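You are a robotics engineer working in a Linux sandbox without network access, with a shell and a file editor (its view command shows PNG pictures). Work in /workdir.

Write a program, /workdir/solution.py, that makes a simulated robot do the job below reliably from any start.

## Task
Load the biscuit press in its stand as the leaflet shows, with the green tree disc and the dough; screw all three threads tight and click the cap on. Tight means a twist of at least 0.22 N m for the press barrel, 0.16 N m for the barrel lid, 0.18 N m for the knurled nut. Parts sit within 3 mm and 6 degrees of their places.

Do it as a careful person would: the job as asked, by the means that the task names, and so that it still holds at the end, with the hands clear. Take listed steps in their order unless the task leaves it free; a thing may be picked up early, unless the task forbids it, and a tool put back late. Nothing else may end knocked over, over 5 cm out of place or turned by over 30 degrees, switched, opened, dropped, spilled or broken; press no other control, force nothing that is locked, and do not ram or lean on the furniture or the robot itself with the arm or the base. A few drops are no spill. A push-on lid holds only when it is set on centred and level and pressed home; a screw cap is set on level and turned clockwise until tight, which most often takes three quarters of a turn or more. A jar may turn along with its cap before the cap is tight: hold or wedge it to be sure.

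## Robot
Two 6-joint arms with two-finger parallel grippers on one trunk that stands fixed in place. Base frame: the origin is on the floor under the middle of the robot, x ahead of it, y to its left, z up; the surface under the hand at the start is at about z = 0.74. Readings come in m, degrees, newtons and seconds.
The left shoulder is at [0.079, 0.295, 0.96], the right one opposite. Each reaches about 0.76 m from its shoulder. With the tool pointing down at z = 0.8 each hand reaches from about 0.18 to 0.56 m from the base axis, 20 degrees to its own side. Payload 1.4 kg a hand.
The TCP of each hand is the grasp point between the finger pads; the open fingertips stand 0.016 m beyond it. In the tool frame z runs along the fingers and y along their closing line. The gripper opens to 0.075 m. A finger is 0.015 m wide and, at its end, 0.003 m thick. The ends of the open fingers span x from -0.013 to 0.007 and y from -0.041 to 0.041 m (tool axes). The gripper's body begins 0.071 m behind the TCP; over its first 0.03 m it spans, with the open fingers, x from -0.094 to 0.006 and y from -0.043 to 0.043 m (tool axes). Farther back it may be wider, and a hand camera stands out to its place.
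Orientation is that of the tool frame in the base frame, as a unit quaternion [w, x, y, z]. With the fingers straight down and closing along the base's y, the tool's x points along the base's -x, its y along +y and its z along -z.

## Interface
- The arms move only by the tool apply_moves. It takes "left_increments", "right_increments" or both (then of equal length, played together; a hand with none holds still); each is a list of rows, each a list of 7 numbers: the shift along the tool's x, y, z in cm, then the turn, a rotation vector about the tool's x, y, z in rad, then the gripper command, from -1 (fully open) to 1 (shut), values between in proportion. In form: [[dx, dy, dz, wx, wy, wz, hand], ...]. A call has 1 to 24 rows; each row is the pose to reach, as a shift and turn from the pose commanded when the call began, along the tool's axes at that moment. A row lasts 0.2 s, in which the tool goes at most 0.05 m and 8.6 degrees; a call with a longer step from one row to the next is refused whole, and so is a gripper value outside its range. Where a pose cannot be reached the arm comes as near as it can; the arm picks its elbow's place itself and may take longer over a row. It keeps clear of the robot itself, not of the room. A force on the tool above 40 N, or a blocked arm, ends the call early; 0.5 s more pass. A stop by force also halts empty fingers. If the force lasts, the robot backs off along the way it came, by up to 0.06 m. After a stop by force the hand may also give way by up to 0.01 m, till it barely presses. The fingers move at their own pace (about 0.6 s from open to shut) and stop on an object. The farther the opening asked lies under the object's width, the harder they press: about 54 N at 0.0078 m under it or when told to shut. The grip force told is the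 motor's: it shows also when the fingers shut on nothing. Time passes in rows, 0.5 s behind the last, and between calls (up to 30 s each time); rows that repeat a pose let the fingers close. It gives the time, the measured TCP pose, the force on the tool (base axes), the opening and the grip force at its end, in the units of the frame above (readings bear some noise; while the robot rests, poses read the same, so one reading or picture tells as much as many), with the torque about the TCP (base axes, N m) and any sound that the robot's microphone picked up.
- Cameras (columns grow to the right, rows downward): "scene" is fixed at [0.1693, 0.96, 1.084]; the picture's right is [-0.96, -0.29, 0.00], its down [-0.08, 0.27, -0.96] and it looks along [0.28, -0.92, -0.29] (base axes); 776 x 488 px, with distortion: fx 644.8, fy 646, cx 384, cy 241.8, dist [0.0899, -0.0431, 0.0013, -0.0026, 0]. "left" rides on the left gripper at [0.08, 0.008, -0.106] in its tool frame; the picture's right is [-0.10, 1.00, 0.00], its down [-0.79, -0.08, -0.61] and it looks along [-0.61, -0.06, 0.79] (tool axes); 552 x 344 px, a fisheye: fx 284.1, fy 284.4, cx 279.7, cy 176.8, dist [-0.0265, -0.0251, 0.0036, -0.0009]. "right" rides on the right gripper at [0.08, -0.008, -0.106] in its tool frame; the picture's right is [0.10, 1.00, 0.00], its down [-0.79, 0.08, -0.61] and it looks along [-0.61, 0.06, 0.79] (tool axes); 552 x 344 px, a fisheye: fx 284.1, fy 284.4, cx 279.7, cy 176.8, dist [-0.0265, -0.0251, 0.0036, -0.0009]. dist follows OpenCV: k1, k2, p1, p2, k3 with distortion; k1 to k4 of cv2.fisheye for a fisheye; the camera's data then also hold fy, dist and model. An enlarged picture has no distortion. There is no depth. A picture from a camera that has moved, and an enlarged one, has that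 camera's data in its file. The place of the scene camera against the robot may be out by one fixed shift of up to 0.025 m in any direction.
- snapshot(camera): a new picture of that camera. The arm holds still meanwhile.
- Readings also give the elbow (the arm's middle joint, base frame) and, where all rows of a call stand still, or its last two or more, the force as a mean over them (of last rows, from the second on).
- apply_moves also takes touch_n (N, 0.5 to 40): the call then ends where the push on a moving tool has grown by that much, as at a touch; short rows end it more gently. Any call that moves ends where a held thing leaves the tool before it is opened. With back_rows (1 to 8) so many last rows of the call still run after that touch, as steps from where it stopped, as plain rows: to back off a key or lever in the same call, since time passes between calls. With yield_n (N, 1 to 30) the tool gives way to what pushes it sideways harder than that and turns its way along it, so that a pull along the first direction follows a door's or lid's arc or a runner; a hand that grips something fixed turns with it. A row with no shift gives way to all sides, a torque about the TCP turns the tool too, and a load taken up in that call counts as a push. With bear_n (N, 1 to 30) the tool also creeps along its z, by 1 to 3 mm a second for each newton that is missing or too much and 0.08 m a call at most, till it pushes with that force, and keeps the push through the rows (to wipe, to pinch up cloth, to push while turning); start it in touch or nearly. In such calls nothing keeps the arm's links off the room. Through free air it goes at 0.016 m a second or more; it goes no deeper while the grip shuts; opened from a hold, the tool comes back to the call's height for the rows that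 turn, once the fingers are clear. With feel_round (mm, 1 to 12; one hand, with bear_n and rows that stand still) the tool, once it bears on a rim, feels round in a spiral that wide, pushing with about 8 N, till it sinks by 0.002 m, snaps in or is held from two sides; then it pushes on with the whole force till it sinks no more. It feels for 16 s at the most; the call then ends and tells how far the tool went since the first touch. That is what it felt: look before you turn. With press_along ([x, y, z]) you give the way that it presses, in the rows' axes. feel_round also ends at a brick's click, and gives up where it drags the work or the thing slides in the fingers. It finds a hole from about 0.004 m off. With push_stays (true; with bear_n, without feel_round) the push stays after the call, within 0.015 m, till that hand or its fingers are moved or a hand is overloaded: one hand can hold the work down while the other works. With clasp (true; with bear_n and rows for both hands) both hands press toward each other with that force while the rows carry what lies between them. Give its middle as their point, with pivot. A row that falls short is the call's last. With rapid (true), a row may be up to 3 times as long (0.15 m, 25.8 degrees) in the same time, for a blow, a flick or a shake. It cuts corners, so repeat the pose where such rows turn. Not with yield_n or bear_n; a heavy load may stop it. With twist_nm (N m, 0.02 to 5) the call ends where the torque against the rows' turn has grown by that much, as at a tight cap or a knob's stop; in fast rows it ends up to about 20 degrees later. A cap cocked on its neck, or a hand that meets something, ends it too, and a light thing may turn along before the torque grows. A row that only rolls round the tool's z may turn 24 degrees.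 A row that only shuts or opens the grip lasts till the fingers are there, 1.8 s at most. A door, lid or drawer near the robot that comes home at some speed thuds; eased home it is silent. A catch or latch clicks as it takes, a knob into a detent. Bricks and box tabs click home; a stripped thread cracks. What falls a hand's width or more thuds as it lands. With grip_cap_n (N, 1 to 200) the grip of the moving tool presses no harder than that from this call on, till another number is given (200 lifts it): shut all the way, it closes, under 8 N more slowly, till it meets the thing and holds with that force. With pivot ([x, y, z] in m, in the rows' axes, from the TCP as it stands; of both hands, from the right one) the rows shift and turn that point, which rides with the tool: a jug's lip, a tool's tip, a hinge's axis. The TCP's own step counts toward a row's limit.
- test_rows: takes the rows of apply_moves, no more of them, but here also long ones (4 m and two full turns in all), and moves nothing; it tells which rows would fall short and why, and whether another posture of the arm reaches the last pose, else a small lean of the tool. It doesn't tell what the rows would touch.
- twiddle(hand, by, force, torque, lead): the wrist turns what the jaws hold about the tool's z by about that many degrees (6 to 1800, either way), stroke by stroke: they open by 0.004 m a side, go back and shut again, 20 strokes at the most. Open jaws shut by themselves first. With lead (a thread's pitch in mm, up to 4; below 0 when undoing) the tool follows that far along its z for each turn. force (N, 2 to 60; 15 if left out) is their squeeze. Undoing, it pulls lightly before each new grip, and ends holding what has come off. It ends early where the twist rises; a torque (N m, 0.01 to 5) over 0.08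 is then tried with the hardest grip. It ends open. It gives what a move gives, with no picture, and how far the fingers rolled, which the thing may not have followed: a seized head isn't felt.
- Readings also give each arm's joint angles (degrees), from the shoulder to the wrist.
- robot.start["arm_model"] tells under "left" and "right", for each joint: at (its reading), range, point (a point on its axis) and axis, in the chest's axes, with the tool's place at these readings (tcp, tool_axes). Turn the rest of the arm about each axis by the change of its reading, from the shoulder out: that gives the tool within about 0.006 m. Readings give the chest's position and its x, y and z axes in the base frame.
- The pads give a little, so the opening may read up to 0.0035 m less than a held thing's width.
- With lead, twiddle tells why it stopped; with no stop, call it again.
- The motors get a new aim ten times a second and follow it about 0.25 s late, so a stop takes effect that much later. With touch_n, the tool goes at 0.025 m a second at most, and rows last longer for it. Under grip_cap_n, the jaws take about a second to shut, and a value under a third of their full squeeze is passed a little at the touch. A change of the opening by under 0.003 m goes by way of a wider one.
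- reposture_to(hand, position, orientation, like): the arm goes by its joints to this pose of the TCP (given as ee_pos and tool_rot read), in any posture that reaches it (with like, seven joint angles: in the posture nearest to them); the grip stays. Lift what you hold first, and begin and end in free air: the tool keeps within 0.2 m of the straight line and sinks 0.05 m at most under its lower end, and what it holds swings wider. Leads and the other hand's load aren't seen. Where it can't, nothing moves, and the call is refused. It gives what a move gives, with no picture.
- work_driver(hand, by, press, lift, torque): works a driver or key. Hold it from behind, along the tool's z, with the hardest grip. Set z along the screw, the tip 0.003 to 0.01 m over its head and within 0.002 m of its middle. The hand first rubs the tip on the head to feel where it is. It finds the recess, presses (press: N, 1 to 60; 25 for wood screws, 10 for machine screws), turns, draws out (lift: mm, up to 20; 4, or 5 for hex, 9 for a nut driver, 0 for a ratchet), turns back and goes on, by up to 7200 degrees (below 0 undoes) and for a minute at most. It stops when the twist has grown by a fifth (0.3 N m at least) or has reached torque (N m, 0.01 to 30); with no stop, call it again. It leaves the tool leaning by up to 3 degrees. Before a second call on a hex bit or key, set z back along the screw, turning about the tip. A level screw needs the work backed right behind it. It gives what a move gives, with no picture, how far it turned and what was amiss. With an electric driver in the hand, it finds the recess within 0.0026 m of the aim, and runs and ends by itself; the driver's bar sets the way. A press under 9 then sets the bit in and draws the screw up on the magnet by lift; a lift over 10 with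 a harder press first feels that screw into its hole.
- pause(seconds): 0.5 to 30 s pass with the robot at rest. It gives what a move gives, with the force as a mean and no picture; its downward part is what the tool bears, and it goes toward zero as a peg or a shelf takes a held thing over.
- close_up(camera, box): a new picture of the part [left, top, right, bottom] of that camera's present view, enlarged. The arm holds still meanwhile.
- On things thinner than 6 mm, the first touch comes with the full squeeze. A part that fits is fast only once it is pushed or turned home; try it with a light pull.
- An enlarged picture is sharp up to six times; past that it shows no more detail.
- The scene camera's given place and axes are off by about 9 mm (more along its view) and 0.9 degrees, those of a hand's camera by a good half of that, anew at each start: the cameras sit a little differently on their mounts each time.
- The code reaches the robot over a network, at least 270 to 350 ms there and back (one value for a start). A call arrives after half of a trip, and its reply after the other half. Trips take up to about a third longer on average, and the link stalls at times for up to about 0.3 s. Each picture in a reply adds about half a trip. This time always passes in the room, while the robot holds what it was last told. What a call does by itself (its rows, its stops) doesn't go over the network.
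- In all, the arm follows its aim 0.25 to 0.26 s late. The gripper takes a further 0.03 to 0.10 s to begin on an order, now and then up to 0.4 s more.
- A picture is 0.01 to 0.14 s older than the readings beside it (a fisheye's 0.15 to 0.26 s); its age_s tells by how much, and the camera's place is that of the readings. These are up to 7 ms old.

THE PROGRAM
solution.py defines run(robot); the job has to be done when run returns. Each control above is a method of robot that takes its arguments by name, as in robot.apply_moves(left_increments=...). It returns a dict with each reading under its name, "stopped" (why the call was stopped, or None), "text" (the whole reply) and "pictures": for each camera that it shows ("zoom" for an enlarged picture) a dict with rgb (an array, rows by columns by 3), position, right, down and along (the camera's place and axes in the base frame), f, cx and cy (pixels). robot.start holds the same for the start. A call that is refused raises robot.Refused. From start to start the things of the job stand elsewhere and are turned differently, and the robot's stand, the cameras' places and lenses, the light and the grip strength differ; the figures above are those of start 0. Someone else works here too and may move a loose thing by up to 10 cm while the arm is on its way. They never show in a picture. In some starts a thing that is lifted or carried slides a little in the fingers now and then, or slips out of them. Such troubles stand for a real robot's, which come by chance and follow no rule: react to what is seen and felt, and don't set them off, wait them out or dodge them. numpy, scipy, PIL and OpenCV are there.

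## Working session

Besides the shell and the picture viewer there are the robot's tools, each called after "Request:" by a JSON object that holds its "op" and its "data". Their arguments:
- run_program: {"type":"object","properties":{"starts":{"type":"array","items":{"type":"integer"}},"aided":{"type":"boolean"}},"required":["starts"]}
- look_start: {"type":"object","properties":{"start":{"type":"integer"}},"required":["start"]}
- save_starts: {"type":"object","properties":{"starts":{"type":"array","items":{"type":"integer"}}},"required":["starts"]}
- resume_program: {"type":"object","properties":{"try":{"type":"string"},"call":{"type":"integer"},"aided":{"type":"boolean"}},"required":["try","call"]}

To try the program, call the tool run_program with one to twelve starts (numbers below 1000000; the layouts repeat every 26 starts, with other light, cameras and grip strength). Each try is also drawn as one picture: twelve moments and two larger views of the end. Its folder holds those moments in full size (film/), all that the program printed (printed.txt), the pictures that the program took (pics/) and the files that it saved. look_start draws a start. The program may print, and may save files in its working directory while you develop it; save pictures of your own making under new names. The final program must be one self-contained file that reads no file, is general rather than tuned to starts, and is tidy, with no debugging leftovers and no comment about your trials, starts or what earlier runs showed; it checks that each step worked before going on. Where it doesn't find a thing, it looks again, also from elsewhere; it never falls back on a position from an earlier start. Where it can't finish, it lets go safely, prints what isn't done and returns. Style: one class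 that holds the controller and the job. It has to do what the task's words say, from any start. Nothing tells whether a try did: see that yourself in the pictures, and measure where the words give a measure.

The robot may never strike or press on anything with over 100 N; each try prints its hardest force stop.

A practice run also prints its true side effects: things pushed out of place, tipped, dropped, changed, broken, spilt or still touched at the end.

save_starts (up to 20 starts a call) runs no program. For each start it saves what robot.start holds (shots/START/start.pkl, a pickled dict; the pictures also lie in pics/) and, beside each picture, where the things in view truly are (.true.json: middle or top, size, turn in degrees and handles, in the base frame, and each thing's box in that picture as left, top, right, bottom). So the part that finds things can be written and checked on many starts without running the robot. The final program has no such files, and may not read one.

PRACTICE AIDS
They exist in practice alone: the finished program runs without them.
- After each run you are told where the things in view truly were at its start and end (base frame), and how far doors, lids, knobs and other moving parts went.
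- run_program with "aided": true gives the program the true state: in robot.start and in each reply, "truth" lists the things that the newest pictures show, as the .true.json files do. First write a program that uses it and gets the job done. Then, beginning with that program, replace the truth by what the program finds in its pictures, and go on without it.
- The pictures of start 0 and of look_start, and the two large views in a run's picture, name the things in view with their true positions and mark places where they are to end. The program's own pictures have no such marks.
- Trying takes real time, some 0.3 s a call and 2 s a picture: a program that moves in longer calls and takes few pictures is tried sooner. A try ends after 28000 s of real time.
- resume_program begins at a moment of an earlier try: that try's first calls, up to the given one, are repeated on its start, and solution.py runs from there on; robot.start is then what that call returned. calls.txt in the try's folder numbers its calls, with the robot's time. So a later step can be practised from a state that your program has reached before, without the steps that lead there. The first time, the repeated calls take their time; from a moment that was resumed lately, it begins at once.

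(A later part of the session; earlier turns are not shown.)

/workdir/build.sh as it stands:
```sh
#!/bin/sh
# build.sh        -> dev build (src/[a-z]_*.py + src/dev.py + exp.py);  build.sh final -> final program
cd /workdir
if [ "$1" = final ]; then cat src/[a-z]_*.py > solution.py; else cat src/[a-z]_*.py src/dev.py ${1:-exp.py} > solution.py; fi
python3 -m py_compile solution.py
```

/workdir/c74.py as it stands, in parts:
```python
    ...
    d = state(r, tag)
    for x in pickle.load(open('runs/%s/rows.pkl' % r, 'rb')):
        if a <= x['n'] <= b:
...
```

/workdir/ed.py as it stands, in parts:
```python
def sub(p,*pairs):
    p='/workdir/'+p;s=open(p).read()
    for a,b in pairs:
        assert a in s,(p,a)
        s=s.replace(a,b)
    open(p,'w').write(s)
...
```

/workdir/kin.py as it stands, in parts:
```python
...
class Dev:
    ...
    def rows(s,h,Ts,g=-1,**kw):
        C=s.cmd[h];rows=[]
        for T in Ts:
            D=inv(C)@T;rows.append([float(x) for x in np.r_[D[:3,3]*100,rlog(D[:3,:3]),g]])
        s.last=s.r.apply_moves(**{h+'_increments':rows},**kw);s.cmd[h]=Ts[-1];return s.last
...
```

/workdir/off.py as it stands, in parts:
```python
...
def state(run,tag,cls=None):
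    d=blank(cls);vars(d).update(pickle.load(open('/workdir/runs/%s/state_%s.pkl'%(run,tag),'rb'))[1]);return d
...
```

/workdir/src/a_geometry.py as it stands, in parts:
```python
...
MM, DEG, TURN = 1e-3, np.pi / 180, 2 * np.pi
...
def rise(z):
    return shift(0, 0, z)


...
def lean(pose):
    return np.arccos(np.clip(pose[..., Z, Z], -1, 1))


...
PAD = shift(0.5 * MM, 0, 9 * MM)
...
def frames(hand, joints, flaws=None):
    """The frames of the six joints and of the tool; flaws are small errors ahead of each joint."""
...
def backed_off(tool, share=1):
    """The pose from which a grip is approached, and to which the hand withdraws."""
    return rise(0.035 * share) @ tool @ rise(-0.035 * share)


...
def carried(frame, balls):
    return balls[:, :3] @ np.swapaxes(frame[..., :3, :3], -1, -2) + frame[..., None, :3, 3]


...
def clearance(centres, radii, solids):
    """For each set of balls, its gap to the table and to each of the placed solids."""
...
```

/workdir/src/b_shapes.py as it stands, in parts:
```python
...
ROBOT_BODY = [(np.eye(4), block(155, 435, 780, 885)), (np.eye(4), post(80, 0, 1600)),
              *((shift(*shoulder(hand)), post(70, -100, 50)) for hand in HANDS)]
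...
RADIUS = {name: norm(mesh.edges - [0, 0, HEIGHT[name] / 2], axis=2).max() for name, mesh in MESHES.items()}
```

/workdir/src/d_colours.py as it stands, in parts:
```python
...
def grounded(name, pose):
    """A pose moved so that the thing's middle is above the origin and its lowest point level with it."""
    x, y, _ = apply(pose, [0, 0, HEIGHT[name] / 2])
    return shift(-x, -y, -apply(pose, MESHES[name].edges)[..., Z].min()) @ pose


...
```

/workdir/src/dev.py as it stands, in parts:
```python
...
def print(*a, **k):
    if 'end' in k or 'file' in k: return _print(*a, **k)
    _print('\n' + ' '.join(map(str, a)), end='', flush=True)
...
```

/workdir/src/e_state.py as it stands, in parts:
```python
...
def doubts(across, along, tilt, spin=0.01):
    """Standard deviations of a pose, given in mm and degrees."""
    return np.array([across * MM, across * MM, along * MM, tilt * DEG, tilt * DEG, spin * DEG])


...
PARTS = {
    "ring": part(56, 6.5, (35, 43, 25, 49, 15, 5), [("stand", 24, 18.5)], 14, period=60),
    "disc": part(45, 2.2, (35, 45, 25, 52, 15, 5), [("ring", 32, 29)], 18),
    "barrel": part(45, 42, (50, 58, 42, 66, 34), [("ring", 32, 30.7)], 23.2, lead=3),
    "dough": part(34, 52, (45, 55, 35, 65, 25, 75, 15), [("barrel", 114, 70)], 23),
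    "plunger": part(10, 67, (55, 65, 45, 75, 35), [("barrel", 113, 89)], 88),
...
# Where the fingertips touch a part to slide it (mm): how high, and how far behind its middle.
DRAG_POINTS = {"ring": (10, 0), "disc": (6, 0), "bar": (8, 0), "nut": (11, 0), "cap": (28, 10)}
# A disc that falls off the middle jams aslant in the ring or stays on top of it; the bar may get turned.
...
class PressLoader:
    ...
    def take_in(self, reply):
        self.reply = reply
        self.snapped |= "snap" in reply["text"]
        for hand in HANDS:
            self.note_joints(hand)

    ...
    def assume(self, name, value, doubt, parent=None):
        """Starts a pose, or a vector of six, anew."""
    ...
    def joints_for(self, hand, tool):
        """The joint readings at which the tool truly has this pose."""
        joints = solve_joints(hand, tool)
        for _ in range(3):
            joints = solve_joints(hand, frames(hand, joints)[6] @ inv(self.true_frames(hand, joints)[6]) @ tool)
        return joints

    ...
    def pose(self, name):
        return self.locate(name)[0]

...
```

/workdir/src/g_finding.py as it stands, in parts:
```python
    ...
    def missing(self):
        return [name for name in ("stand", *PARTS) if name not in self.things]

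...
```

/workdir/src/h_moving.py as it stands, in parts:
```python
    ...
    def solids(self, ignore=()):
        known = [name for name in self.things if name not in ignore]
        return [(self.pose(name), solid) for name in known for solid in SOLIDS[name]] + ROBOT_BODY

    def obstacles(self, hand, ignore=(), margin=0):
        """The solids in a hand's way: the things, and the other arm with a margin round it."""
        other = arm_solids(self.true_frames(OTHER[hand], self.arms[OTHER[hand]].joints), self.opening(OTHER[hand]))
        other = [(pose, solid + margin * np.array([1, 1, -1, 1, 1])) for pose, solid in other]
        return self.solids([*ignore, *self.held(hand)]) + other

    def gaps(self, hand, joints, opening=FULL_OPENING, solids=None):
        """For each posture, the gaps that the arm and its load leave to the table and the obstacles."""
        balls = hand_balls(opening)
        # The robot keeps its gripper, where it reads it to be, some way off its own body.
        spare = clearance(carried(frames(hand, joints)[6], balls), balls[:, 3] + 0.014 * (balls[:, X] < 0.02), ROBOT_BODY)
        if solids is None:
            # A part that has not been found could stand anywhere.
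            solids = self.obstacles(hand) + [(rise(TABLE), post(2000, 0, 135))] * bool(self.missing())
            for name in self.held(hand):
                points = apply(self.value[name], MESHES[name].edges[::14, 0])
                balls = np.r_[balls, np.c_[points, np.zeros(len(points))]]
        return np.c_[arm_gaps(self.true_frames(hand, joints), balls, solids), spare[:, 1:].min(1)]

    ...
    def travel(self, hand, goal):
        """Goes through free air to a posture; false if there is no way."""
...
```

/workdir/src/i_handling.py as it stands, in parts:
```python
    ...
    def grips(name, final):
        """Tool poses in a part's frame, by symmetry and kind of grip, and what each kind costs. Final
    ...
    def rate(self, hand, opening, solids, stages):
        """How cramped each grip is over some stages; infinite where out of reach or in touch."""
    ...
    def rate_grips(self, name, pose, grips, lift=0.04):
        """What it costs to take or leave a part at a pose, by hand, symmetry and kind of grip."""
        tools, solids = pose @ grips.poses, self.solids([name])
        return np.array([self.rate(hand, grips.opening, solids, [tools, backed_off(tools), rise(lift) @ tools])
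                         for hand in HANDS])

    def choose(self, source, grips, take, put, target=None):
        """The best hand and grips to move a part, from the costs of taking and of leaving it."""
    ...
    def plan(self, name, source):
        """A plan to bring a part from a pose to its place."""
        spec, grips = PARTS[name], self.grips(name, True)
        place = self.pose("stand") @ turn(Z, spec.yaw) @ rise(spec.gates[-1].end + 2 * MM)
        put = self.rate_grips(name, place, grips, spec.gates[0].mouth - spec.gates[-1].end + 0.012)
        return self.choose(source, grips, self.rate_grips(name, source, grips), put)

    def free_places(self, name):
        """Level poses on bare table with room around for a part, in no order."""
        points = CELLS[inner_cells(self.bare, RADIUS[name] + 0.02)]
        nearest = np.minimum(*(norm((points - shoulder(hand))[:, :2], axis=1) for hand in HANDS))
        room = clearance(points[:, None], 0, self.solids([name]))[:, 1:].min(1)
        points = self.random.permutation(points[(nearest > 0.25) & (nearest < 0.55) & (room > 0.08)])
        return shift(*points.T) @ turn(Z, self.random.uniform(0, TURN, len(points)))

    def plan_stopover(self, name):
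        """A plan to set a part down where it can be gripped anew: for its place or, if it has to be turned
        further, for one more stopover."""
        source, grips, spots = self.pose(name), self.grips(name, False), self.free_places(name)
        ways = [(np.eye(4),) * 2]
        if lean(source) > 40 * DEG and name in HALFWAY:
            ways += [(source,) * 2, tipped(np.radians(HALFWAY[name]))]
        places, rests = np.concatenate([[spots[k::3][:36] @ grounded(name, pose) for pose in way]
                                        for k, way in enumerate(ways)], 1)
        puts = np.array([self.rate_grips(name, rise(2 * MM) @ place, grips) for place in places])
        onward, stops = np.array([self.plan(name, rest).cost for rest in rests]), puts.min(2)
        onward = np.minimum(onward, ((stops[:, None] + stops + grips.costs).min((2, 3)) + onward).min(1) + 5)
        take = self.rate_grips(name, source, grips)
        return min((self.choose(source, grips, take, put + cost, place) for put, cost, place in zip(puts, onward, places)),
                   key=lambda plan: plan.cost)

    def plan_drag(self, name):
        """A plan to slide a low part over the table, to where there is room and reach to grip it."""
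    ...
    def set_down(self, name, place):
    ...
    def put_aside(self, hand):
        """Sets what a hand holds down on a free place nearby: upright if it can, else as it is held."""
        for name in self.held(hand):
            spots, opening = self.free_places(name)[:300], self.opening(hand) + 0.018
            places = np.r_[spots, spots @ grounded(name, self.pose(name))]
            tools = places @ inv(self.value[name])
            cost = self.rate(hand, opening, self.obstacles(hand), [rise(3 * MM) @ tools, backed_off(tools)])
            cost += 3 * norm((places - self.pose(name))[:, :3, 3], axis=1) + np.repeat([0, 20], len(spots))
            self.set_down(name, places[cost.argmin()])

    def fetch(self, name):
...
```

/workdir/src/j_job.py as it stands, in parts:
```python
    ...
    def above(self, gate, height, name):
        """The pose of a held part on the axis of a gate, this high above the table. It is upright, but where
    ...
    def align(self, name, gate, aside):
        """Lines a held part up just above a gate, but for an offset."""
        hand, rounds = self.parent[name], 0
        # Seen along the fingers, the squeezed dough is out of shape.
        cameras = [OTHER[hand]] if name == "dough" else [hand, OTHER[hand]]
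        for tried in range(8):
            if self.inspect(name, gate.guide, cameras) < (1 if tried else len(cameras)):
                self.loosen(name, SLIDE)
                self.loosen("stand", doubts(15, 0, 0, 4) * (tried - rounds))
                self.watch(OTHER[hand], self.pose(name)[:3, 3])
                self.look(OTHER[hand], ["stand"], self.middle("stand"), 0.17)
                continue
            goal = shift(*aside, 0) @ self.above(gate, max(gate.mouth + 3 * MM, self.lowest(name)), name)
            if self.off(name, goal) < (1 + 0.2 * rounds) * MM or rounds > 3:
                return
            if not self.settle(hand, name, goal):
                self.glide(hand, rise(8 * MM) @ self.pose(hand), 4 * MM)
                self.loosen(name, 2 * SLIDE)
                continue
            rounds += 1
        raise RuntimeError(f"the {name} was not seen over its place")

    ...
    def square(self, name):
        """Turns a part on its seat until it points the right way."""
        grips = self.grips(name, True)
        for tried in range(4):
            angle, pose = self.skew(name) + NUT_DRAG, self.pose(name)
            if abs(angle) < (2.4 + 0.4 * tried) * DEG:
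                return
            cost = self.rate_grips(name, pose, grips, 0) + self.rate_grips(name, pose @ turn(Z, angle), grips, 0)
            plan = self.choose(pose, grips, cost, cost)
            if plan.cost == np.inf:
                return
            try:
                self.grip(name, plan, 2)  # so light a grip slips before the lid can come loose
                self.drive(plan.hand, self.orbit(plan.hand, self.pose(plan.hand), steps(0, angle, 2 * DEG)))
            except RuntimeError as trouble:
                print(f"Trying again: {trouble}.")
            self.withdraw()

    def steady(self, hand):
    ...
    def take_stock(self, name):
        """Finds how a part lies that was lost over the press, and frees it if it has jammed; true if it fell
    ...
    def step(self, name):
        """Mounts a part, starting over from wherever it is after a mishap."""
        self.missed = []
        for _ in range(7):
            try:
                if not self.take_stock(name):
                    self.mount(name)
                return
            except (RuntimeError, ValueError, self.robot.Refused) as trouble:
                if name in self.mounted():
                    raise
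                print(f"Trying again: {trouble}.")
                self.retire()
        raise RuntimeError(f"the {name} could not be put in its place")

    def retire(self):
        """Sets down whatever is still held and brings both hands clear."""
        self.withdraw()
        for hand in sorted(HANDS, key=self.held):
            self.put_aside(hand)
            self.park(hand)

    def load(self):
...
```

```bash
cd /workdir && export OMP_NUM_THREADS=1 OPENBLAS_NUM_THREADS=1; grep -n -A3 "^FINGER\|^PAD" src/*.py | cut -c1-170 | head -24; sed -n '/^def backed_off/,/^$/p' src/*.py; cat > c80.py <<'E'
from off import *
for r in ('053_start30','053_start4','053_start264'):
    d=state(r,'cap'); n='cap'; g=d.grips(n,False); P=d.pose(n)
    take=d.rate_grips(n,P,g)[1]
    print(r,P[:3,3]*1e3)
    for k in np.argsort(take.min(0)+g.costs)[:9]:
        s=take[:,k].argmin(); T=P@g.poses[s,k]; q=d.joints_for('right',T)
        print('  pitch %.1f'%(180-lean(T)/DEG),'pad',((T@PAD-P)[:3,3]*1e3).round(1),'rate %.1f kind %.1f'%(take[s,k],g.costs[k]),(q/DEG).round(), (d.joints_for('right',rise(.04)@T)/DEG).round(), (d.gaps('right',q[None],g.opening,d.solids([n])).min()*1e3).round(1))
    p=d.plan_drag(n); T=P@p.touch; print(' drag',T[:3].round(3).tolist(),(d.joints_for('right',T)/DEG).round())
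E
python3 c80.py; for s in 4 238 56 30 160 264; do grep -A3 "^DRAG cap" runs/053_start$s/log.txt | grep pad; done; grep -A12 "^PICK cap right cost 2[13]" runs/051_start238/log.txt runs/052_start264/log.txt | cut -c1-190
```

```text
src/a_geometry.py:115:PAD = shift(0.5 * MM, 0, 9 * MM)
src/a_geometry.py-116-# Sections of a finger in mm: z, back edge, inner face and outer face. Its front is flat.
src/a_geometry.py:117:FINGER = np.array([[-62, -94, 3.9, 24.6], [-50.4, -64.5, 3.2, 23.7], [-11.7, -29.8, 0.83, 7.54],
src/a_geometry.py-118-                   [1.7, -17.7, 0, 5.13], [15.5, -5.25, 0, 2.64]])
src/a_geometry.py:119:FINGER_FRONT = 6.1
src/a_geometry.py-120-
src/a_geometry.py-121-
src/a_geometry.py-122-def shoulder(hand):
def backed_off(tool, share=1):
    """The pose from which a grip is approached, and to which the hand withdraws."""
    return rise(0.035 * share) @ tool @ rise(-0.035 * share)

053_start30 [ 753.58 -140.03  739.99]
  pitch 57.5 pad [-6.6 -1.2 23. ] rate 12.0 kind 7.7 [13. 86. 28. 11. 92.  5.] [13. 81. 29. 15. 92.  5.] 2.2
  pitch 35.0 pad [-0.  0. 19.] rate inf kind 0.0 [ 11.  88.  14.  48.  78. -13.] [ 11.  84.  14.  51.  78. -13.] 2.8
  pitch 35.0 pad [-4.  -2.3 25.6] rate inf kind 5.6 [ 11.  87.  14.  48.  78. -13.] [ 11.  83.  14.  52.  78. -13.] 8.8
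  pitch 35.0 pad [-2.  -1.2 22.3] rate inf kind 2.8 [ 11.  87.  14.  48.  78. -13.] [ 11.  84.  14.  52.  78. -13.] 5.8
  pitch 145.0 pad [-2.  -1.2 10.7] rate inf kind 2.8 [  12.  127.   14. -105.   80. -161.] [  12.  125.   14. -102.   80. -161.] -129.1
  pitch 145.0 pad [-3.9 -2.3  7.4] rate inf kind 5.6 [  12.  128.   14. -105.   80. -161.] [  12.  125.   14. -103.   80. -161.] -131.3
  pitch 45.0 pad [-0.   0.  19.1] rate inf kind 0.3 [ 10.  90.  14.  36.  75. -11.] [ 10.  86.  14.  40.  75. -11.] 7.8
  pitch 145.0 pad [-0.  0. 14.] rate inf kind 0.0 [  13.  127.   14. -105.   80. -161.] [  12.  124.   14. -102.   80. -161.] -127.0
  pitch 45.0 pad [-4.9 -2.9 24.7] rate inf kind 5.9 [ 10.  89.  14.  37.  75. -11.] [ 10.  85.  14.  41.  75. -11.] 13.3
 drag [[-0.174, 0.492, 0.853, 0.75], [0.985, 0.087, 0.15, -0.142], [-0.0, 0.866, -0.5, 0.776]] [ 9. 82. 45. -5. 89. 93.]
053_start4 [ 753.35 -138.8   739.99]
  pitch 57.5 pad [-6.7 -1.1 23. ] rate 12.1 kind 7.7 [14. 86. 28. 11. 93.  6.] [14. 81. 29. 15. 93.  6.] 2.2
  pitch 35.0 pad [-0.  0. 19.] rate inf kind 0.0 [ 11.  88.  14.  47.  79. -12.] [ 11.  84.  14.  51.  79. -12.] 3.0
  pitch 35.0 pad [-4.  -2.3 25.6] rate inf kind 5.6 [ 11.  87.  14.  48.  79. -12.] [ 11.  83.  14.  52.  79. -12.] 8.9
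  pitch 35.0 pad [-2.  -1.1 22.3] rate inf kind 2.8 [ 11.  87.  14.  48.  79. -12.] [ 11.  84.  14.  52.  79. -12.] 5.9
  pitch 145.0 pad [-2.  -1.1 10.7] rate inf kind 2.8 [  13.  127.   14. -105.   81. -162.] [  13.  125.   14. -102.   81. -162.] -129.0
  pitch 145.0 pad [-4.  -2.3  7.4] rate inf kind 5.6 [  13.  128.   14. -105.   81. -162.] [  13.  125.   14. -103.   81. -161.] -131.2
  pitch 45.0 pad [-0.   0.  19.1] rate inf kind 0.3 [ 10.  90.  14.  36.  76. -10.] [ 10.  86.  14.  40.  76. -10.] 8.0
  pitch 145.0 pad [-0.  0. 14.] rate inf kind 0.0 [  13.  127.   14. -105.   81. -162.] [  13.  124.   14. -102.   81. -162.] -126.9
  pitch 45.0 pad [-4.9 -2.8 24.7] rate inf kind 5.9 [ 10.  89.  14.  36.  76. -10.] [ 10.  85.  14.  40.  76. -10.] 13.5
 drag [[-0.174, 0.492, 0.853, 0.75], [0.985, 0.087, 0.15, -0.141], [-0.0, 0.866, -0.5, 0.776]] [ 9. 82. 45. -5. 89. 94.]
053_start264 [ 751.42 -139.88  739.99]
  pitch 57.5 pad [-6.4 -2.3 23. ] rate 12.4 kind 7.7 [11. 87. 26. 12. 83. -1.] [11. 82. 27. 16. 83. -1.] 2.2
  pitch 35.0 pad [-0.  0. 19.] rate inf kind 0.0 [ 11.  88.  14.  47.  79. -12.] [ 11.  84.  14.  51.  79. -12.] 2.9
  pitch 35.0 pad [-4.  -2.3 25.6] rate inf kind 5.6 [ 11.  87.  14.  48.  79. -12.] [ 11.  83.  14.  52.  79. -12.] 8.9
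  pitch 35.0 pad [-2.  -1.1 22.3] rate inf kind 2.8 [ 11.  87.  14.  48.  79. -12.] [ 11.  84.  14.  52.  79. -12.] 5.9
  pitch 145.0 pad [-2.  -1.1 10.7] rate inf kind 2.8 [  13.  127.   14. -105.   81. -162.] [  12.  125.   14. -102.   81. -162.] -129.1
  pitch 145.0 pad [-4.  -2.3  7.4] rate inf kind 5.6 [  13.  128.   14. -105.   81. -162.] [  12.  125.   14. -103.   81. -162.] -131.2
  pitch 45.0 pad [-0.   0.  19.1] rate inf kind 0.3 [ 10.  90.  14.  36.  76. -10.] [ 10.  86.  14.  40.  76. -10.] 7.9
  pitch 145.0 pad [-0.  0. 14.] rate inf kind 0.0 [  13.  127.   14. -104.   81. -162.] [  13.  124.   14. -102.   81. -162.] -126.9
  pitch 45.0 pad [-4.9 -2.8 24.7] rate inf kind 5.9 [ 10.  89.  14.  36.  76. -11.] [ 10.  85.  14.  41.  76. -11.] 13.5
 drag [[-0.174, 0.492, 0.853, 0.748], [0.985, 0.087, 0.15, -0.142], [-0.0, 0.866, -0.5, 0.776]] [ 9. 82. 46. -5. 89. 93.]
   #71 turn -0 dz -0.1 twist 1.26 w 0.0 top 0.0 pad [ 259.9 -212.    30. ] [4.4, 1.1, 0.6]
   #72 turn 0 dz 0.1 twist 0.69 w 0.0 top 0.0 pad [ 190.6 -215.2   30.1] [2.5, 0.7, 1.3]
   #71 turn 0 dz -0.6 twist 0.42 w 0.0 top 0.0 pad [ 259.3 -211.4   29.8] [1.3, 0.4, 2.0]
   #72 turn 0 dz 0.6 twist 0.84 w 0.0 top 0.0 pad [ 191.2 -214.4   30.4] [4.2, -0.4, 1.4]
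   #71 turn -1 dz -0.4 twist 1.39 w 0.1 top 0.0 pad [ 260.2 -212.1   30.1] [4.4, 1.8, 1.0]
   #72 turn 1 dz 0.3 twist 0.53 w 0.1 top 0.0 pad [ 191.8 -214.1   30.4] [2.0, 0.4, 1.9]
   #71 turn -0 dz -1.0 twist -0.55 w 0.1 top 0.0 pad [ 260.4 -214.3   29. ] [-2.2, -0.1, 3.4]
   #72 turn 0 dz -23.5 twist 0.63 w 0.1 top 0.0 pad [ 178.7 -218.6    4.9] [2.8, 0.2, -0.2]
   #69 turn -0 dz 0.0 twist 1.20 w 0.0 top 0.0 pad [ 260.3 -213.3   30.4] [4.7, 0.8, 0.8]
   #70 turn 0 dz -24.2 twist 0.46 w 0.0 top 0.0 pad [ 178.4 -218.4    5.6] [1.9, 0.1, -0.5]
   #71 turn 1 dz -0.5 twist 0.42 w 0.0 top 0.0 pad [ 259.  -213.1   29.4] [1.9, 0.0, 0.6]
   #72 turn -0 dz -23.8 twist 0.82 w 0.0 top 0.0 pad [ 176.6 -218.1    4.9] [2.9, 0.9, -0.5]
runs/051_start238/log.txt:PICK cap right cost 23.0 pitch 57 at [ 754.89 -139.33  739.97] tilt 0 VIA [ 0.5  -0.15]
runs/051_start238/log.txt-   #678r MISS-cap 0.04/0/0.3
runs/051_start238/log.txt-Trying again: the cap is not where it was.
runs/051_start238/log.txt-   #682 wide right cap
runs/051_start238/log.txt-   #683r cap 0.84/0/0.9
runs/051_start238/log.txt-   #685r cap 0.88/0/0.5
runs/051_start238/log.txt-   #686 wide right
runs/051_start238/log.txt-PICK cap right cost 0.9 pitch 52 at [678.69 -81.75 740.  ] tilt 0 
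runs/051_start238/log.txt-   #688r cap 0.85/1/1.1
runs/051_start238/log.txt-   #691r cap 0.75/0/0.9 s3.4 s1.0
runs/051_start238/log.txt-   width 0.036 54.8
runs/051_start238/log.txt-== checkpoint cap_held call 696 time 1588.3 real 1885
runs/051_start238/log.txt-   #699r plunger 0.80/1/0.9 cap 0.55/1/3.1
--
runs/052_start264/log.txt:PICK cap right cost 21.3 pitch 57 at [ 754.14 -138.39  739.97] tilt 0 VIA [ 0.38 -0.03]
runs/052_start264/log.txt-   #819r cap 0.78/0/0.3
runs/052_start264/log.txt-   #822r cap 0.65/1/1.4 s10.0 s4.2 s7.3 s1.7
runs/052_start264/log.txt-Trying again: the fingers missed the cap.
runs/052_start264/log.txt-   #835 wide right cap
runs/052_start264/log.txt-   #836r cap 0.82/0/0.5
runs/052_start264/log.txt-   #838r cap 0.84/0/1.3
runs/052_start264/log.txt-   #839 wide right
runs/052_start264/log.txt-Trying again: no grip on the cap can bring it to its place.
runs/052_start264/log.txt-   #843 wide right cap
runs/052_start264/log.txt-   #847 wide right cap
runs/052_start264/log.txt-   #852 wide left cap
runs/052_start264/log.txt-   #855 wide left cap
```

```bash
cd /workdir && grep -n -B22 -A3 "no free way" runs/053_start4/log.txt | cut -c1-170 | head -70; sed -n 95,255p src/a_geometry.py
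```

```text
77-   width 0.0295 4.6
78-XX GOT dough true [224.  77.  56.] tilt 90
79-   #170l dough 0.45/9/4.8
80-== checkpoint barrel call 176 time 374.6 real 478
81-   #178l barrel 0.77/1/1.1
82-   #179 wide left
83-PICK barrel left cost 0.0 pitch 50 at [501.78 239.79 740.03] tilt 0 
84-   #181l barrel 0.50/3/2.4
85-   #184l barrel 0.55/0/1.0 s2.8 s1.7
86-   width 0.0448 53.9
87-XX DROP h 39 barrel true [346.  87.  23.] tilt 90
88-== checkpoint barrel_down call 195 time 410.7 real 507
89-   #197 wide left barrel
90-   #200l barrel 0.57/4/10.8
91-   #202l barrel 0.63/3/1.9
92-   #203 wide left
93-   #204l barrel 0.63/1/0.9
94-PICK barrel right cost 2.3 pitch 66 at [389.67  77.88 762.88] tilt 90 
95-   #208r barrel 0.55/1/1.1
96-   #211r barrel 0.52/1/0.8 s2.3 s3.7 s1.0
97-   width 0.0443 53.8
98-XX GOT barrel true [345.  85.  60.] tilt 90
99:XX the right hand found no free way barrel true [345.  84.  60.] tilt 90Traceback (most recent call last):
100-  File "solution.py", line 2114, in drop
101-    try: d.fetch(name); print('XX GOT', told(d, name)); d.retire(); break
102-                                                        ~~~~~~~~^^
103-  File "solution.py", line 1965, in retire
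104-    self.put_aside(hand)
105-    ~~~~~~~~~~~~~~^^^^^^
106-  File "solution.py", line 1554, in put_aside
107-    self.set_down(name, places[cost.argmin()])
108-    ~~~~~~~~~~~~~^^^^^^^^^^^^^^^^^^^^^^^^^^^^^
109-  File "solution.py", line 1537, in set_down
110-    self.go(hand, rise(0.04) @ place @ inv(self.value[name]))
111-    ~~~~~~~^^^^^^^^^^^^^^^^^^^^^^^^^^^^^^^^^^^^^^^^^^^^^^^^^^
112-  File "solution.py", line 1329, in go
113:    raise RuntimeError(f"the {hand} hand found no free way")
114:RuntimeError: the right hand found no free way
115-
116-During handling of the above exception, another exception occurred:
117-
118-Traceback (most recent call last):
119-  File "solution.py", line 2095, in run
120-    try: experiment(d)
121-         ~~~~~~~~~~^^^
122-  File "solution.py", line 2122, in experiment
123-    if time.time() - T0 < 1300: drop(d, name, rng)
124-                                ~~~~^^^^^^^^^^^^^^
125-  File "solution.py", line 2115, in drop
126-    except (RuntimeError, ValueError) as e: print('XX', e, told(d, name)); d.retire()
127-                                                                           ~~~~~~~~^^
128-  File "solution.py", line 1965, in retire
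129-    self.put_aside(hand)
130-    ~~~~~~~~~~~~~~^^^^^^
131-  File "solution.py", line 1554, in put_aside
132-    self.set_down(name, places[cost.argmin()])
133-    ~~~~~~~~~~~~~^^^^^^^^^^^^^^^^^^^^^^^^^^^^^
134-  File "solution.py", line 1537, in set_down
135-    self.go(hand, rise(0.04) @ place @ inv(self.value[name]))
136-    ~~~~~~~^^^^^^^^^^^^^^^^^^^^^^^^^^^^^^^^^^^^^^^^^^^^^^^^^^
137-  File "solution.py", line 1329, in go
138:    raise RuntimeError(f"the {hand} hand found no free way")
139:RuntimeError: the right hand found no free way
    """A row of points, without its first, in steps that begin and end gently."""
    count = len(path) + 1
    marks = np.cumsum(np.minimum(np.minimum(np.arange(1, count + 1) / 2, np.arange(count, 0, -1) / 4), 1))
    return np.array([np.interp(marks, np.linspace(0, marks[-1], len(path)), column) for column in path.T]).T


def grid(*axes):
    return [values.ravel() for values in np.meshgrid(*axes, indexing="ij")]


# ------------------------------------------------------------------------------------------- arms

JOINT_AXES = (Z, Y, Y, Y, X, Z)
JOINT_ZEROS = np.array([0, 0, 0, 0, 90, 0]) * DEG
JOINT_LIMITS = np.array([[-100, -85, 20, -88, 8, -118], [125, 118, 172, 88, 172, 118]]) * DEG
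LINKS = np.array([[20, 0, 0], [0, 0, 264], [-60, 0, 245], [0, 0, 74.1], [0, 0, 0], [44, 0, 166.2]]) * MM
STRETCHED = 38 * DEG  # with its elbow straighter than this the arm sways and holds its height poorly
PARKED = np.array([-15, -30, 115, 55, 90, 0]) * DEG
ARM_WEIGHTS = [(2, rise(0), 11.8), (3, rise(0), 7.8), (4, rise(0), 4.9), (6, shift(-0.044, 0, -0.1), 9.8)]
FULL_OPENING = 0.075
PAD = shift(0.5 * MM, 0, 9 * MM)
# Sections of a finger in mm: z, back edge, inner face and outer face. Its front is flat.
FINGER = np.array([[-62, -94, 3.9, 24.6], [-50.4, -64.5, 3.2, 23.7], [-11.7, -29.8, 0.83, 7.54],
                   [1.7, -17.7, 0, 5.13], [15.5, -5.25, 0, 2.64]])
FINGER_FRONT = 6.1


def shoulder(hand):
    return np.array([0.06, -0.3 * SIDE[hand], 0.96])


def joint_signs(hand):
    return np.array([SIDE[hand], 1, 1, 1, SIDE[hand], SIDE[hand]])


def frames(hand, joints, flaws=None):
    """The frames of the six joints and of the tool; flaws are small errors ahead of each joint."""
    angles = (joints - JOINT_ZEROS) * joint_signs(hand)
    chain = [shift(*shoulder(hand))]
    for i, axis in enumerate(JOINT_AXES):
        if flaws is not None:
            chain[i] = chain[i] @ flaws[i]
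        chain.append(chain[i] @ turn(axis, angles[..., i]) @ shift(*LINKS[i]))
    return chain


def solve_joints(hand, tool):
    """Inverse kinematics. A pose out of reach gives a stretched elbow, which is past its limit."""
    wrist = (tool @ np.append(-LINKS[5], 1))[..., :3] - shoulder(hand)
    swing = heading(wrist)
    local = turn(Z, -swing) @ tool
    pitch = np.arctan2(local[..., X, Z], local[..., Z, Z])
    out = norm(wrist[..., :2], axis=-1) - LINKS[0, X] - LINKS[3, Z] * np.sin(pitch)
    up = wrist[..., Z] - LINKS[3, Z] * np.cos(pitch)
    upper, fore = norm(LINKS[1:3], axis=1)
    bend = np.arccos(np.clip((out ** 2 + up ** 2 - upper ** 2 - fore ** 2) / (2 * upper * fore), -1, 1))
    lift = np.arctan2(out, up) - np.arctan2(fore * np.sin(bend), upper + fore * np.cos(bend))
    elbow = bend - np.arctan2(LINKS[2, X], LINKS[2, Z])
    angles = [swing, lift, elbow, wrap(pitch - lift - elbow), -np.arcsin(np.clip(local[..., Y, Z], -1, 1)),
              np.arctan2(local[..., Y, X], local[..., Y, Y])]
    return np.stack(angles, -1) * joint_signs(hand) + JOINT_ZEROS


def joint_room(joints):
    """How far the nearest joint is from its limit."""
    return np.minimum(joints - JOINT_LIMITS[0], JOINT_LIMITS[1] - joints).min(-1)


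def joint_loads(hand, joints, weights):
    """The torque on each joint from weights, each given as (frame, place in that frame, newtons)."""
    chain, loads = frames(hand, joints), np.zeros(np.shape(joints))
    for (i, axis), (link, place, weight) in product(enumerate(JOINT_AXES), weights):
        if link > i:
            moment = np.cross((chain[link] @ place - chain[i])[..., :3, 3], [0, 0, -weight])
            loads[..., i] += (moment * chain[i][..., :3, axis]).sum(-1)
    return loads * joint_signs(hand)


def grip_pose(azimuth, pitch, height):
    """The tool in a part's frame: pads on the part's axis, fingers pitched from upright, tips this high."""
    height = height + 5.6 * MM * np.abs(np.sin(pitch)) + 6.5 * MM * np.cos(pitch)
    return rise(height) @ turn(Z, azimuth) @ turn(Y, np.pi - pitch) @ inv(PAD)


def touch_poses(pitches, rolls):
    """Poses of the tool, at these pitches and rolls in degrees, that have its shut fingertips at the origin."""
    azimuth, pitch, roll = np.radians(grid(range(0, 360, 10), pitches, rolls))
    return turn(Z, azimuth) @ turn(Y, np.pi - pitch) @ turn(Z, roll) @ rise(-FINGER[-1, 0] * MM)


def backed_off(tool, share=1):
    """The pose from which a grip is approached, and to which the hand withdraws."""
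    return rise(0.035 * share) @ tool @ rise(-0.035 * share)


def hand_balls(opening):
    """Balls (x, y, z, radius) that cover the gripper and its camera, in the tool's frame."""
    balls = []
    for z in (14, 8, 0, -10, -22, -35, -48, -60):
        back, inner, outer = (np.interp(z, FINGER[:, 0], FINGER[:, k]) for k in (1, 2, 3))
        radius = (outer - inner) / 2
        for x, side in product(np.linspace(back + radius, FINGER_FRONT - radius, 2 if z > 5 else 4), (-1, 1)):
            balls.append([x, side * (opening / MM / 2 + inner + radius), z, radius])
    balls += [[x, y, -72, 8] for x, y in product(range(-86, 0, 14), (-10, 0, 10))]
    balls += [[x, y, -86, 20] for x, y in product((-74, -44, -14), (-32, 0, 32))]
    balls += [[-44, 0, z, 40] for z in (-115, -145, -175)]
    balls += [[15, 0, -119, 14], [50, 0, -119, 16]]
    balls += [[89 - 3 * ahead, y, -118 + 4 * ahead, 14] for ahead, y in product((-1, 1), (-10, 10))]
    return np.array(balls) * MM


def carried(frame, balls):
    return balls[:, :3] @ np.swapaxes(frame[..., :3, :3], -1, -2) + frame[..., None, :3, 3]


def arm_gaps(chain, tool_balls, solids):
    """The gaps from an arm with these frames to the table, to each solid and to its own upper arm."""
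    forearm = np.array([[0, 0, z, 38] for z in range(-200, 1, 40)]) * MM
    wrist = np.array([[-35, 0, -37, 36], [-45, 0, 0, 40]]) * MM
    centres = [carried(chain[3], forearm), carried(chain[4], wrist), carried(chain[6], tool_balls)]
    room = clearance(np.concatenate(centres, -2), np.r_[forearm, wrist, tool_balls][:, 3], solids)
    own = clearance(carried(inv(chain[2]) @ chain[6], tool_balls), tool_balls[:, 3], [(np.eye(4), post(50, -300, 40))])
    return np.concatenate([room, own[..., 1:]], -1)


def arm_solids(chain, opening):
    """Roomy solids round an arm that stands still."""
    return [(chain[2], post(60, -300, 55)), (chain[3], post(55, -290, 50)),
            (chain[4] @ shift(-0.025, 0, 0), block(70, 50, -80, 45, 40)),
            (chain[6] @ shift(-0.044, 0, 0), block(60, 72, -170, -40, 20)),
            (chain[6] @ shift(-0.02, 0, 0), block(32, opening / MM / 2 + 22, -40, 20, 10)),
            (chain[6] @ shift(0.055, 0, 0), block(62, 30, -145, -92, 10))]


# ----------------------------------------------------------------------------------------- solids

def block(half_x, half_y, bottom, top, corner=1):
    """An upright block with rounded corners, given in mm."""
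    return np.array([half_x, half_y, bottom, top, corner]) * MM


def post(radius, bottom, top):
    return block(radius, radius, bottom, top, radius)


def clearance(centres, radii, solids):
    """For each set of balls, its gap to the table and to each of the placed solids."""
    gaps = [(centres[..., Z] - TABLE - radii).min(-1)]
    points = centres.reshape(-1, 3).T.astype(np.float32)
    for pose, solid in solids:
        half_x, half_y, bottom, top, corner = solid.tolist()
        into = inv(pose).astype(np.float32)
        x, y, z = into[:3, :3] @ points + into[:3, 3:]
        x, y = np.abs(x) - half_x + corner, np.abs(y) - half_y + corner
        side = np.sqrt(np.maximum(x, 0) ** 2 + np.maximum(y, 0) ** 2) + np.minimum(np.maximum(x, y), 0) - corner
        up = np.abs(z - (bottom + top) / 2) - (top - bottom) / 2
        away = np.sqrt(np.maximum(side, 0) ** 2 + np.maximum(up, 0) ** 2) + np.minimum(np.maximum(side, up), 0)
        gaps.append((away.reshape(centres.shape[:-1]) - radii).min(-1))
    return np.stack(gaps, -1)
```

```bash
cd /workdir && export OMP_NUM_THREADS=1 OPENBLAS_NUM_THREADS=1; cat > c81.py <<'E'
from off import *
r='053_start4'
d=state(r,'barrel_down'); rows=pickle.load(open('runs/%s/rows.pkl'%r,'rb')); z=pickle.load(open('runs/%s/d/0211.pkl'%r,'rb'))
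d.assume('barrel',z['poses']['barrel'],doubts(1,1,1)); p=d.plan('barrel',d.pose('barrel')); print(p.hand,p.cost,(d.joints_for(p.hand,d.pose('barrel')@p.take)/DEG).round())
d.take_in(dict(rows[-1]['reply'],text='')); h='right'; print((d.arms[h].joints/DEG).round(),(d.arms['left'].joints/DEG).round())
d.assume('barrel',inv(p.put),doubts(1,1,1),h); name='barrel'
spots, opening = d.free_places(name)[:300], d.opening(h) + 0.018
places = np.r_[spots, spots @ grounded(name, d.pose(name))]; tools = places @ inv(d.value[name])
cost = d.rate(h, opening, d.obstacles(h), [rise(3 * MM) @ tools, backed_off(tools)]); print(np.isfinite(cost).sum(), d.missing())
cost += 3 * norm((places - d.pose(name))[:, :3, 3], axis=1) + np.repeat([0, 20], len(spots))
d.drive=lambda *a,**k:True
print((d.gaps(h,d.arms[h].joints[None],d.opening(h))*1e3).round())
for k in np.argsort(cost)[:40:5]:
    q=d.joints_for(h,rise(.04)@tools[k]); print(k,cost[k].round(2),places[k][:2,3],(q/DEG).round(),d.travel(h,q))
g=PARTS[name].gates[0]; q=d.joints_for(h,d.above(g,g.mouth+.025,name)@inv(d.value[name])); print((q/DEG).round(),d.travel(h,q))
E
python3 c81.py
```

```text
right 2.3184210478324982 [  66.   53.   84.   39.  113. -100.]
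[  66.   48.   84.   45.  113. -100.] [-15. -30. 115.  55.  90.  -0.]
0 []
[[ 37.  22. 302. 373. 337. 144. 152.  71.  95. 245. 261.  87. 127.  56. 239. 286. 334. 382. 499. 690. 237. 228.  77.  52.  49. 133. 212. 118. 252. 211. 150. 152. 155. 201.  47.]]
0 inf [0.43 0.32] [ 69.  86.  14.  50. 151.  57.] True
5 inf [0.32 0.47] [  63.   91.   14.  136.   49. -154.] True
10 inf [0.47 0.56] [ 71.  87.  14.  33. 142.  39.] True
15 inf [0.44 0.37] [  59.   91.   14.  145.   88. -176.] True
20 inf [0.34 0.63] [ 65.  90.  14.  27.  41. -27.] True
25 inf [0.46 0.43] [ 70.  86.  14. 100. 155. 113.] True
30 inf [0.49 0.46] [ 51.  89.  14.  32.  36. -32.] True
35 inf [0.47 0.51] [ 70.  87.  14.  33. 143.  40.] True
[ 74.   7. 157. -33. 139.  36.] True
```

```bash
cd /workdir && export OMP_NUM_THREADS=1 OPENBLAS_NUM_THREADS=1; cat ed.py; cat > p.py <<'E'
from ed import *
sub('src/e_state.py','"cap": (28, 10)}','"cap": (28, 17)}')
sub('src/i_handling.py','''    def free_places(self, name):
        """Level poses on bare table with room around for a part, in no order."""''','''    def free_places(self, name, radius):
        """Level poses for a part on bare table, with nothing else within a radius, in no order."""''')
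sub('src/i_handling.py','(room > 0.08)','(room > radius)')
sub('src/i_handling.py','self.grips(name, False), self.free_places(name)','self.grips(name, False), self.free_places(name, 0.08)')
sub('src/i_handling.py','''        return min((self.choose(source, grips, take, put + cost, place) for put, cost, place in zip(puts, onward, places)),
                   key=lambda plan: plan.cost)''','''        plans = [self.choose(source, grips, take, put + cost, place) for put, cost, place in zip(puts, onward, places)]
        return min(plans, key=lambda plan: plan.cost)''')
sub('src/i_handling.py','''            spots, opening = self.free_places(name)[:300], self.opening(hand) + 0.018
            places = np.r_[spots, spots @ grounded(name, self.pose(name))]
            tools = places @ inv(self.value[name])
            cost = self.rate(hand, opening, self.obstacles(hand), [rise(3 * MM) @ tools, backed_off(tools)])
            cost += 3 * norm((places - self.pose(name))[:, :3, 3], axis=1) + np.repeat([0, 20], len(spots))
            self.set_down(name, places[cost.argmin()])
''','''            spots = np.r_[self.free_places(name, 0.08)[:300], self.free_places(name, RADIUS[name] + 0.01)[:1500]]
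            places = np.r_[spots, spots @ grounded(name, self.pose(name))]
            tools, solids = places @ inv(self.value[name]), self.obstacles(hand)
            stages = [rise(3 * MM) @ tools, backed_off(tools), rise(0.04) @ tools]
            cost = self.rate(hand, self.opening(hand) + 0.018, solids, stages) + np.repeat([0, 20], len(spots))
            cost += 3 * norm((places - self.pose(name))[:, :3, 3], axis=1)
            cost -= 60 * np.minimum(clearance(places[:, None, :3, 3], 0, solids)[:, 1:].min(1), 0.08)
            self.set_down(name, places[cost.argmin()])
''')
E
python3 p.py; sed -i 's/^spots, opening.*$/d.set_down=lambda n,p:print(p[:3].round(2)); d.put_aside(h); sys.exit()/' c81.py; python3 c81.py; awk 'length>120{print FILENAME": "FNR": "length}' src/[a-z]_*.py; sed -n 1,40p src/a_geometry.py
```

```text
def sub(p,*pairs):
    p='/workdir/'+p;s=open(p).read()
    for a,b in pairs:
        assert a in s,(p,a)
        s=s.replace(a,b)
    open(p,'w').write(s)
def between(p,a,b,new):
    p='/workdir/'+p;s=open(p).read();i=s.index(a);j=s.index(b,i) if b else len(s);open(p,'w').write(s[:i]+new+s[j:])
right 2.3184210478324982 [  66.   53.   84.   39.  113. -100.]
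[  66.   48.   84.   45.  113. -100.] [-15. -30. 115.  55.  90.  -0.]
[[ 0.9  -0.43  0.    0.43]
 [ 0.43  0.9   0.    0.32]
 [ 0.    0.    1.    0.74]]
src/h_moving.py: 97: 122
src/i_handling.py: 89: 123
"""Loads the biscuit press: ring, tree disc, barrel, dough, plunger, lid, finger bar, nut and cap.

Every part has a small mesh whose edges are fitted to close-ups from the hand cameras. One Kalman
filter turns these fits into the places of the parts and the errors of both arms. One hand works
while the other watches from the side. Lengths are in metres unless said otherwise, angles in
radians, and poses are 4 x 4 matrices (or stacks of them).
"""
from copy import deepcopy
from itertools import cycle, product
from types import SimpleNamespace as Record

import cv2
import numpy as np
from numpy.linalg import inv, norm
from scipy.spatial.transform import Rotation

MM, DEG, TURN = 1e-3, np.pi / 180, 2 * np.pi
X, Y, Z = range(3)
HANDS = ("left", "right")
OTHER = {"left": "right", "right": "left"}
SIDE = {"left": -1, "right": 1}
TABLE = 0.74


# ------------------------------------------------------------------------------------------ poses

def shift(x, y, z):
    offset = np.stack(np.broadcast_arrays(x, y, z), -1)
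    pose = np.tile(np.eye(4), offset.shape[:-1] + (1, 1))
    pose[..., :3, 3] = offset
    return pose


def rise(z):
    return shift(0, 0, z)


def turn(axis, angle):
    pose = np.tile(np.eye(4), np.shape(angle) + (1, 1))
    i, j = (axis + 1) % 3, (axis + 2) % 3Traceback (most recent call last):
  File "/workdir/p.py", line 2, in <module>
    sub('src/e_state.py','"cap": (28, 10)}','"cap": (28, 17)}')
    ~~~^^^^^^^^^^^^^^^^^^^^^^^^^^^^^^^^^^^^^^^^^^^^^^^^^^^^^^^^
  File "/workdir/ed.py", line 3, in sub
    for a,b in pairs:
        ^^^
ValueError: too many values to unpack (expected 2)
```

```bash
cd /workdir && export OMP_NUM_THREADS=1 OPENBLAS_NUM_THREADS=1; cat >> ed.py <<'E'
def rep(p,a,b): sub(p,(a,b))
E
sed -i 's/^sub(/rep(/' p.py; cat >> p.py <<'E'
rep('src/h_moving.py','''        spare = clearance(carried(frames(hand, joints)[6], balls), balls[:, 3] + 0.014 * (balls[:, X] < 0.02), ROBOT_BODY)
''','''        margins = 0.014 * (balls[:, X] < 0.02)
        spare = clearance(carried(frames(hand, joints)[6], balls), balls[:, 3] + margins, ROBOT_BODY)
''')
rep('src/j_job.py','''        for _ in range(7):
            try:
                if not self.take_stock(name):''','''        for tried in range(8):
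            try:
                if tried:
                    self.retire()
                if not self.take_stock(name):''')
rep('src/j_job.py','''                print(f"Trying again: {trouble}.")
                self.retire()
''','''                print(f"Trying again: {trouble}.")
''')
E
python3 p.py; python3 c81.py; grep -H "Not done\|Trying again" runs/04[4-9]*/log.txt runs/05[012]*/log.txt | grep -v "is not where it was" | cut -c6-170; ./build.sh; python3 smoke.py 049_start220 nut 4 | tail -4
```

```text
right 2.3184210478324982 [  66.   53.   84.   39.  113. -100.]
[  66.   48.   84.   45.  113. -100.] [-15. -30. 115.  55.  90.  -0.]
[[ 0.9  -0.43  0.    0.43]
 [ 0.43  0.9   0.    0.32]
 [ 0.    0.    1.    0.74]]
044_start103/log.txt:Trying again: the disc has not settled in its place.
044_start103/log.txt:Trying again: the fingers missed the disc.
044_start103/log.txt:Stopped: the barrel does not come tight. Not done: barrel, dough, plunger, lid, bar, nut, cap.
044_start128/log.txt:Stopped: the lid does not come tight. Not done: lid, bar, nut, cap.
046_start129/log.txt:Trying again: the dough slipped out of the fingers.
046_start93/log.txt:Trying again: the ring slipped out of the fingers.
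047_start162/log.txt:Trying again: the barrel was not seen over its place.
047_start162/log.txt:Stopped: the left hand found no free way. Not done: barrel, dough, plunger, lid, bar, nut, cap.
047_start168/log.txt:Trying again: the disc slipped out of the fingers.
047_start168/log.txt:Trying again: the fingers missed the disc.
047_start168/log.txt:Trying again: the fingers missed the disc.
047_start168/log.txt:Trying again: the fingers missed the disc.
047_start168/log.txt:Trying again: the fingers missed the disc.
047_start168/log.txt:Trying again: the fingers missed the disc.
047_start168/log.txt:Trying again: the fingers missed the disc.
047_start168/log.txt:Stopped: the disc could not be put in its place. Not done: disc, barrel, dough, plunger, lid, bar, nut, cap.
049_start195/log.txt:Trying again: no grip on the ring can bring it to its place.
049_start195/log.txt:Trying again: no grip on the ring can bring it to its place.
049_start195/log.txt:Trying again: no grip on the ring can bring it to its place.
049_start195/log.txt:Trying again: no grip on the ring can bring it to its place.
049_start195/log.txt:Trying again: no grip on the ring can bring it to its place.
049_start195/log.txt:Trying again: no grip on the ring can bring it to its place.
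049_start195/log.txt:Trying again: no grip on the ring can bring it to its place.
049_start195/log.txt:Stopped: the ring could not be put in its place. Not done: ring, disc, barrel, dough, plunger, lid, bar, nut, cap.
049_start198/log.txt:Trying again: no grip on the bar can bring it to its place.
049_start198/log.txt:Trying again: no grip on the bar can bring it to its place.
049_start198/log.txt:Trying again: no grip on the bar can bring it to its place.
049_start198/log.txt:Trying again: no grip on the bar can bring it to its place.
049_start198/log.txt:Trying again: no grip on the bar can bring it to its place.
049_start198/log.txt:Trying again: no grip on the bar can bring it to its place.
049_start198/log.txt:Trying again: no grip on the bar can bring it to its place.
049_start198/log.txt:Stopped: the bar could not be put in its place. Not done: bar, nut, cap.
050_start209/log.txt:Stopped: Can't get local object 'experiment.<locals>.stepped'. Not done: ring, disc, barrel, dough, plunger, lid, bar, nut, cap.
050_start210/log.txt:Stopped: Can't get local object 'experiment.<locals>.stepped'. Not done: ring, disc, barrel, dough, plunger, lid, bar, nut, cap.
050_start211/log.txt:Stopped: Can't get local object 'experiment.<locals>.stepped'. Not done: ring, disc, barrel, dough, plunger, lid, bar, nut, cap.
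050_start219/log.txt:Stopped: Can't get local object 'experiment.<locals>.stepped'. Not done: ring, disc, barrel, dough, plunger, lid, bar, nut, cap.
050_start221/log.txt:Stopped: Can't get local object 'experiment.<locals>.stepped'. Not done: ring, disc, barrel, dough, plunger, lid, bar, nut, cap.
050_start222/log.txt:Stopped: Can't get local object 'experiment.<locals>.stepped'. Not done: ring, disc, barrel, dough, plunger, lid, bar, nut, cap.
050_start224/log.txt:Stopped: Can't get local object 'experiment.<locals>.stepped'. Not done: ring, disc, barrel, dough, plunger, lid, bar, nut, cap.
050_start229/log.txt:Stopped: Can't get local object 'experiment.<locals>.stepped'. Not done: ring, disc, barrel, dough, plunger, lid, bar, nut, cap.
050_start231/log.txt:Stopped: Can't get local object 'experiment.<locals>.stepped'. Not done: ring, disc, barrel, dough, plunger, lid, bar, nut, cap.
050_start238/log.txt:Stopped: Can't get local object 'experiment.<locals>.stepped'. Not done: ring, disc, barrel, dough, plunger, lid, bar, nut, cap.
050_start246/log.txt:Stopped: Can't get local object 'experiment.<locals>.stepped'. Not done: ring, disc, barrel, dough, plunger, lid, bar, nut, cap.
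050_start272/log.txt:Stopped: Can't get local object 'experiment.<locals>.stepped'. Not done: ring, disc, barrel, dough, plunger, lid, bar, nut, cap.
051_start246/log.txt:Trying again: no grip on the bar can bring it to its place.
052_start254/log.txt:Not done: the bar is clamped askew.
052_start255/log.txt:Trying again: the ring slipped out of the fingers.
052_start255/log.txt:Trying again: the disc slipped out of the fingers.
052_start257/log.txt:Trying again: the nut slipped out of the fingers.
052_start264/log.txt:Trying again: the fingers missed the cap.
052_start264/log.txt:Trying again: no grip on the cap can bring it to its place.
052_start264/log.txt:Trying again: no grip on the cap can bring it to its place.
052_start264/log.txt:Trying again: no grip on the cap can bring it to its place.
052_start264/log.txt:Trying again: no grip on the cap can bring it to its place.
052_start264/log.txt:Trying again: no grip on the cap can bring it to its place.
052_start264/log.txt:Trying again: no grip on the cap can bring it to its place.
052_start264/log.txt:Not done: the bar is clamped askew; the cap could not be put in its place, so that cap could not be mounted.
052_start265/log.txt:Not done: the bar is clamped askew.
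052_start268/log.txt:Not done: the bar is clamped askew.
052_start269/log.txt:Not done: the bar is clamped askew.
052_start275/log.txt:Not done: the bar is clamped askew.
052_start284/log.txt:Not done: the bar is clamped askew.
052_start298/log.txt:Trying again: the fingers missed the bar.
052_start298/log.txt:Trying again: no grip on the bar can bring it to its place.
052_start298/log.txt:Trying again: no grip on the bar can bring it to its place.
052_start298/log.txt:Trying again: no grip on the bar can bring it to its place.
052_start298/log.txt:Trying again: no grip on the bar can bring it to its place.
052_start298/log.txt:Trying again: no grip on the bar can bring it to its place.
052_start298/log.txt:Trying again: no grip on the bar can bring it to its place.
052_start298/log.txt:Not done: the bar could not be put in its place, so that bar, nut, cap could not be mounted.
   #648 apply_moves snap 
   #648 turn 0 dz 0.0 twist 0.00 w 38.0 top 127.3 pad [  1.    0.9 231.6] [0, 0, 0]
>> cap foot [  0.   0. 211.] lean 0.0 yaw 0.0 stand [524.4  45.3] 35.2 TRUE [-121. -199.    0.] -76.0 0 [0.527, 0.047] 35.0
Not done: the bar is clamped askew.
```

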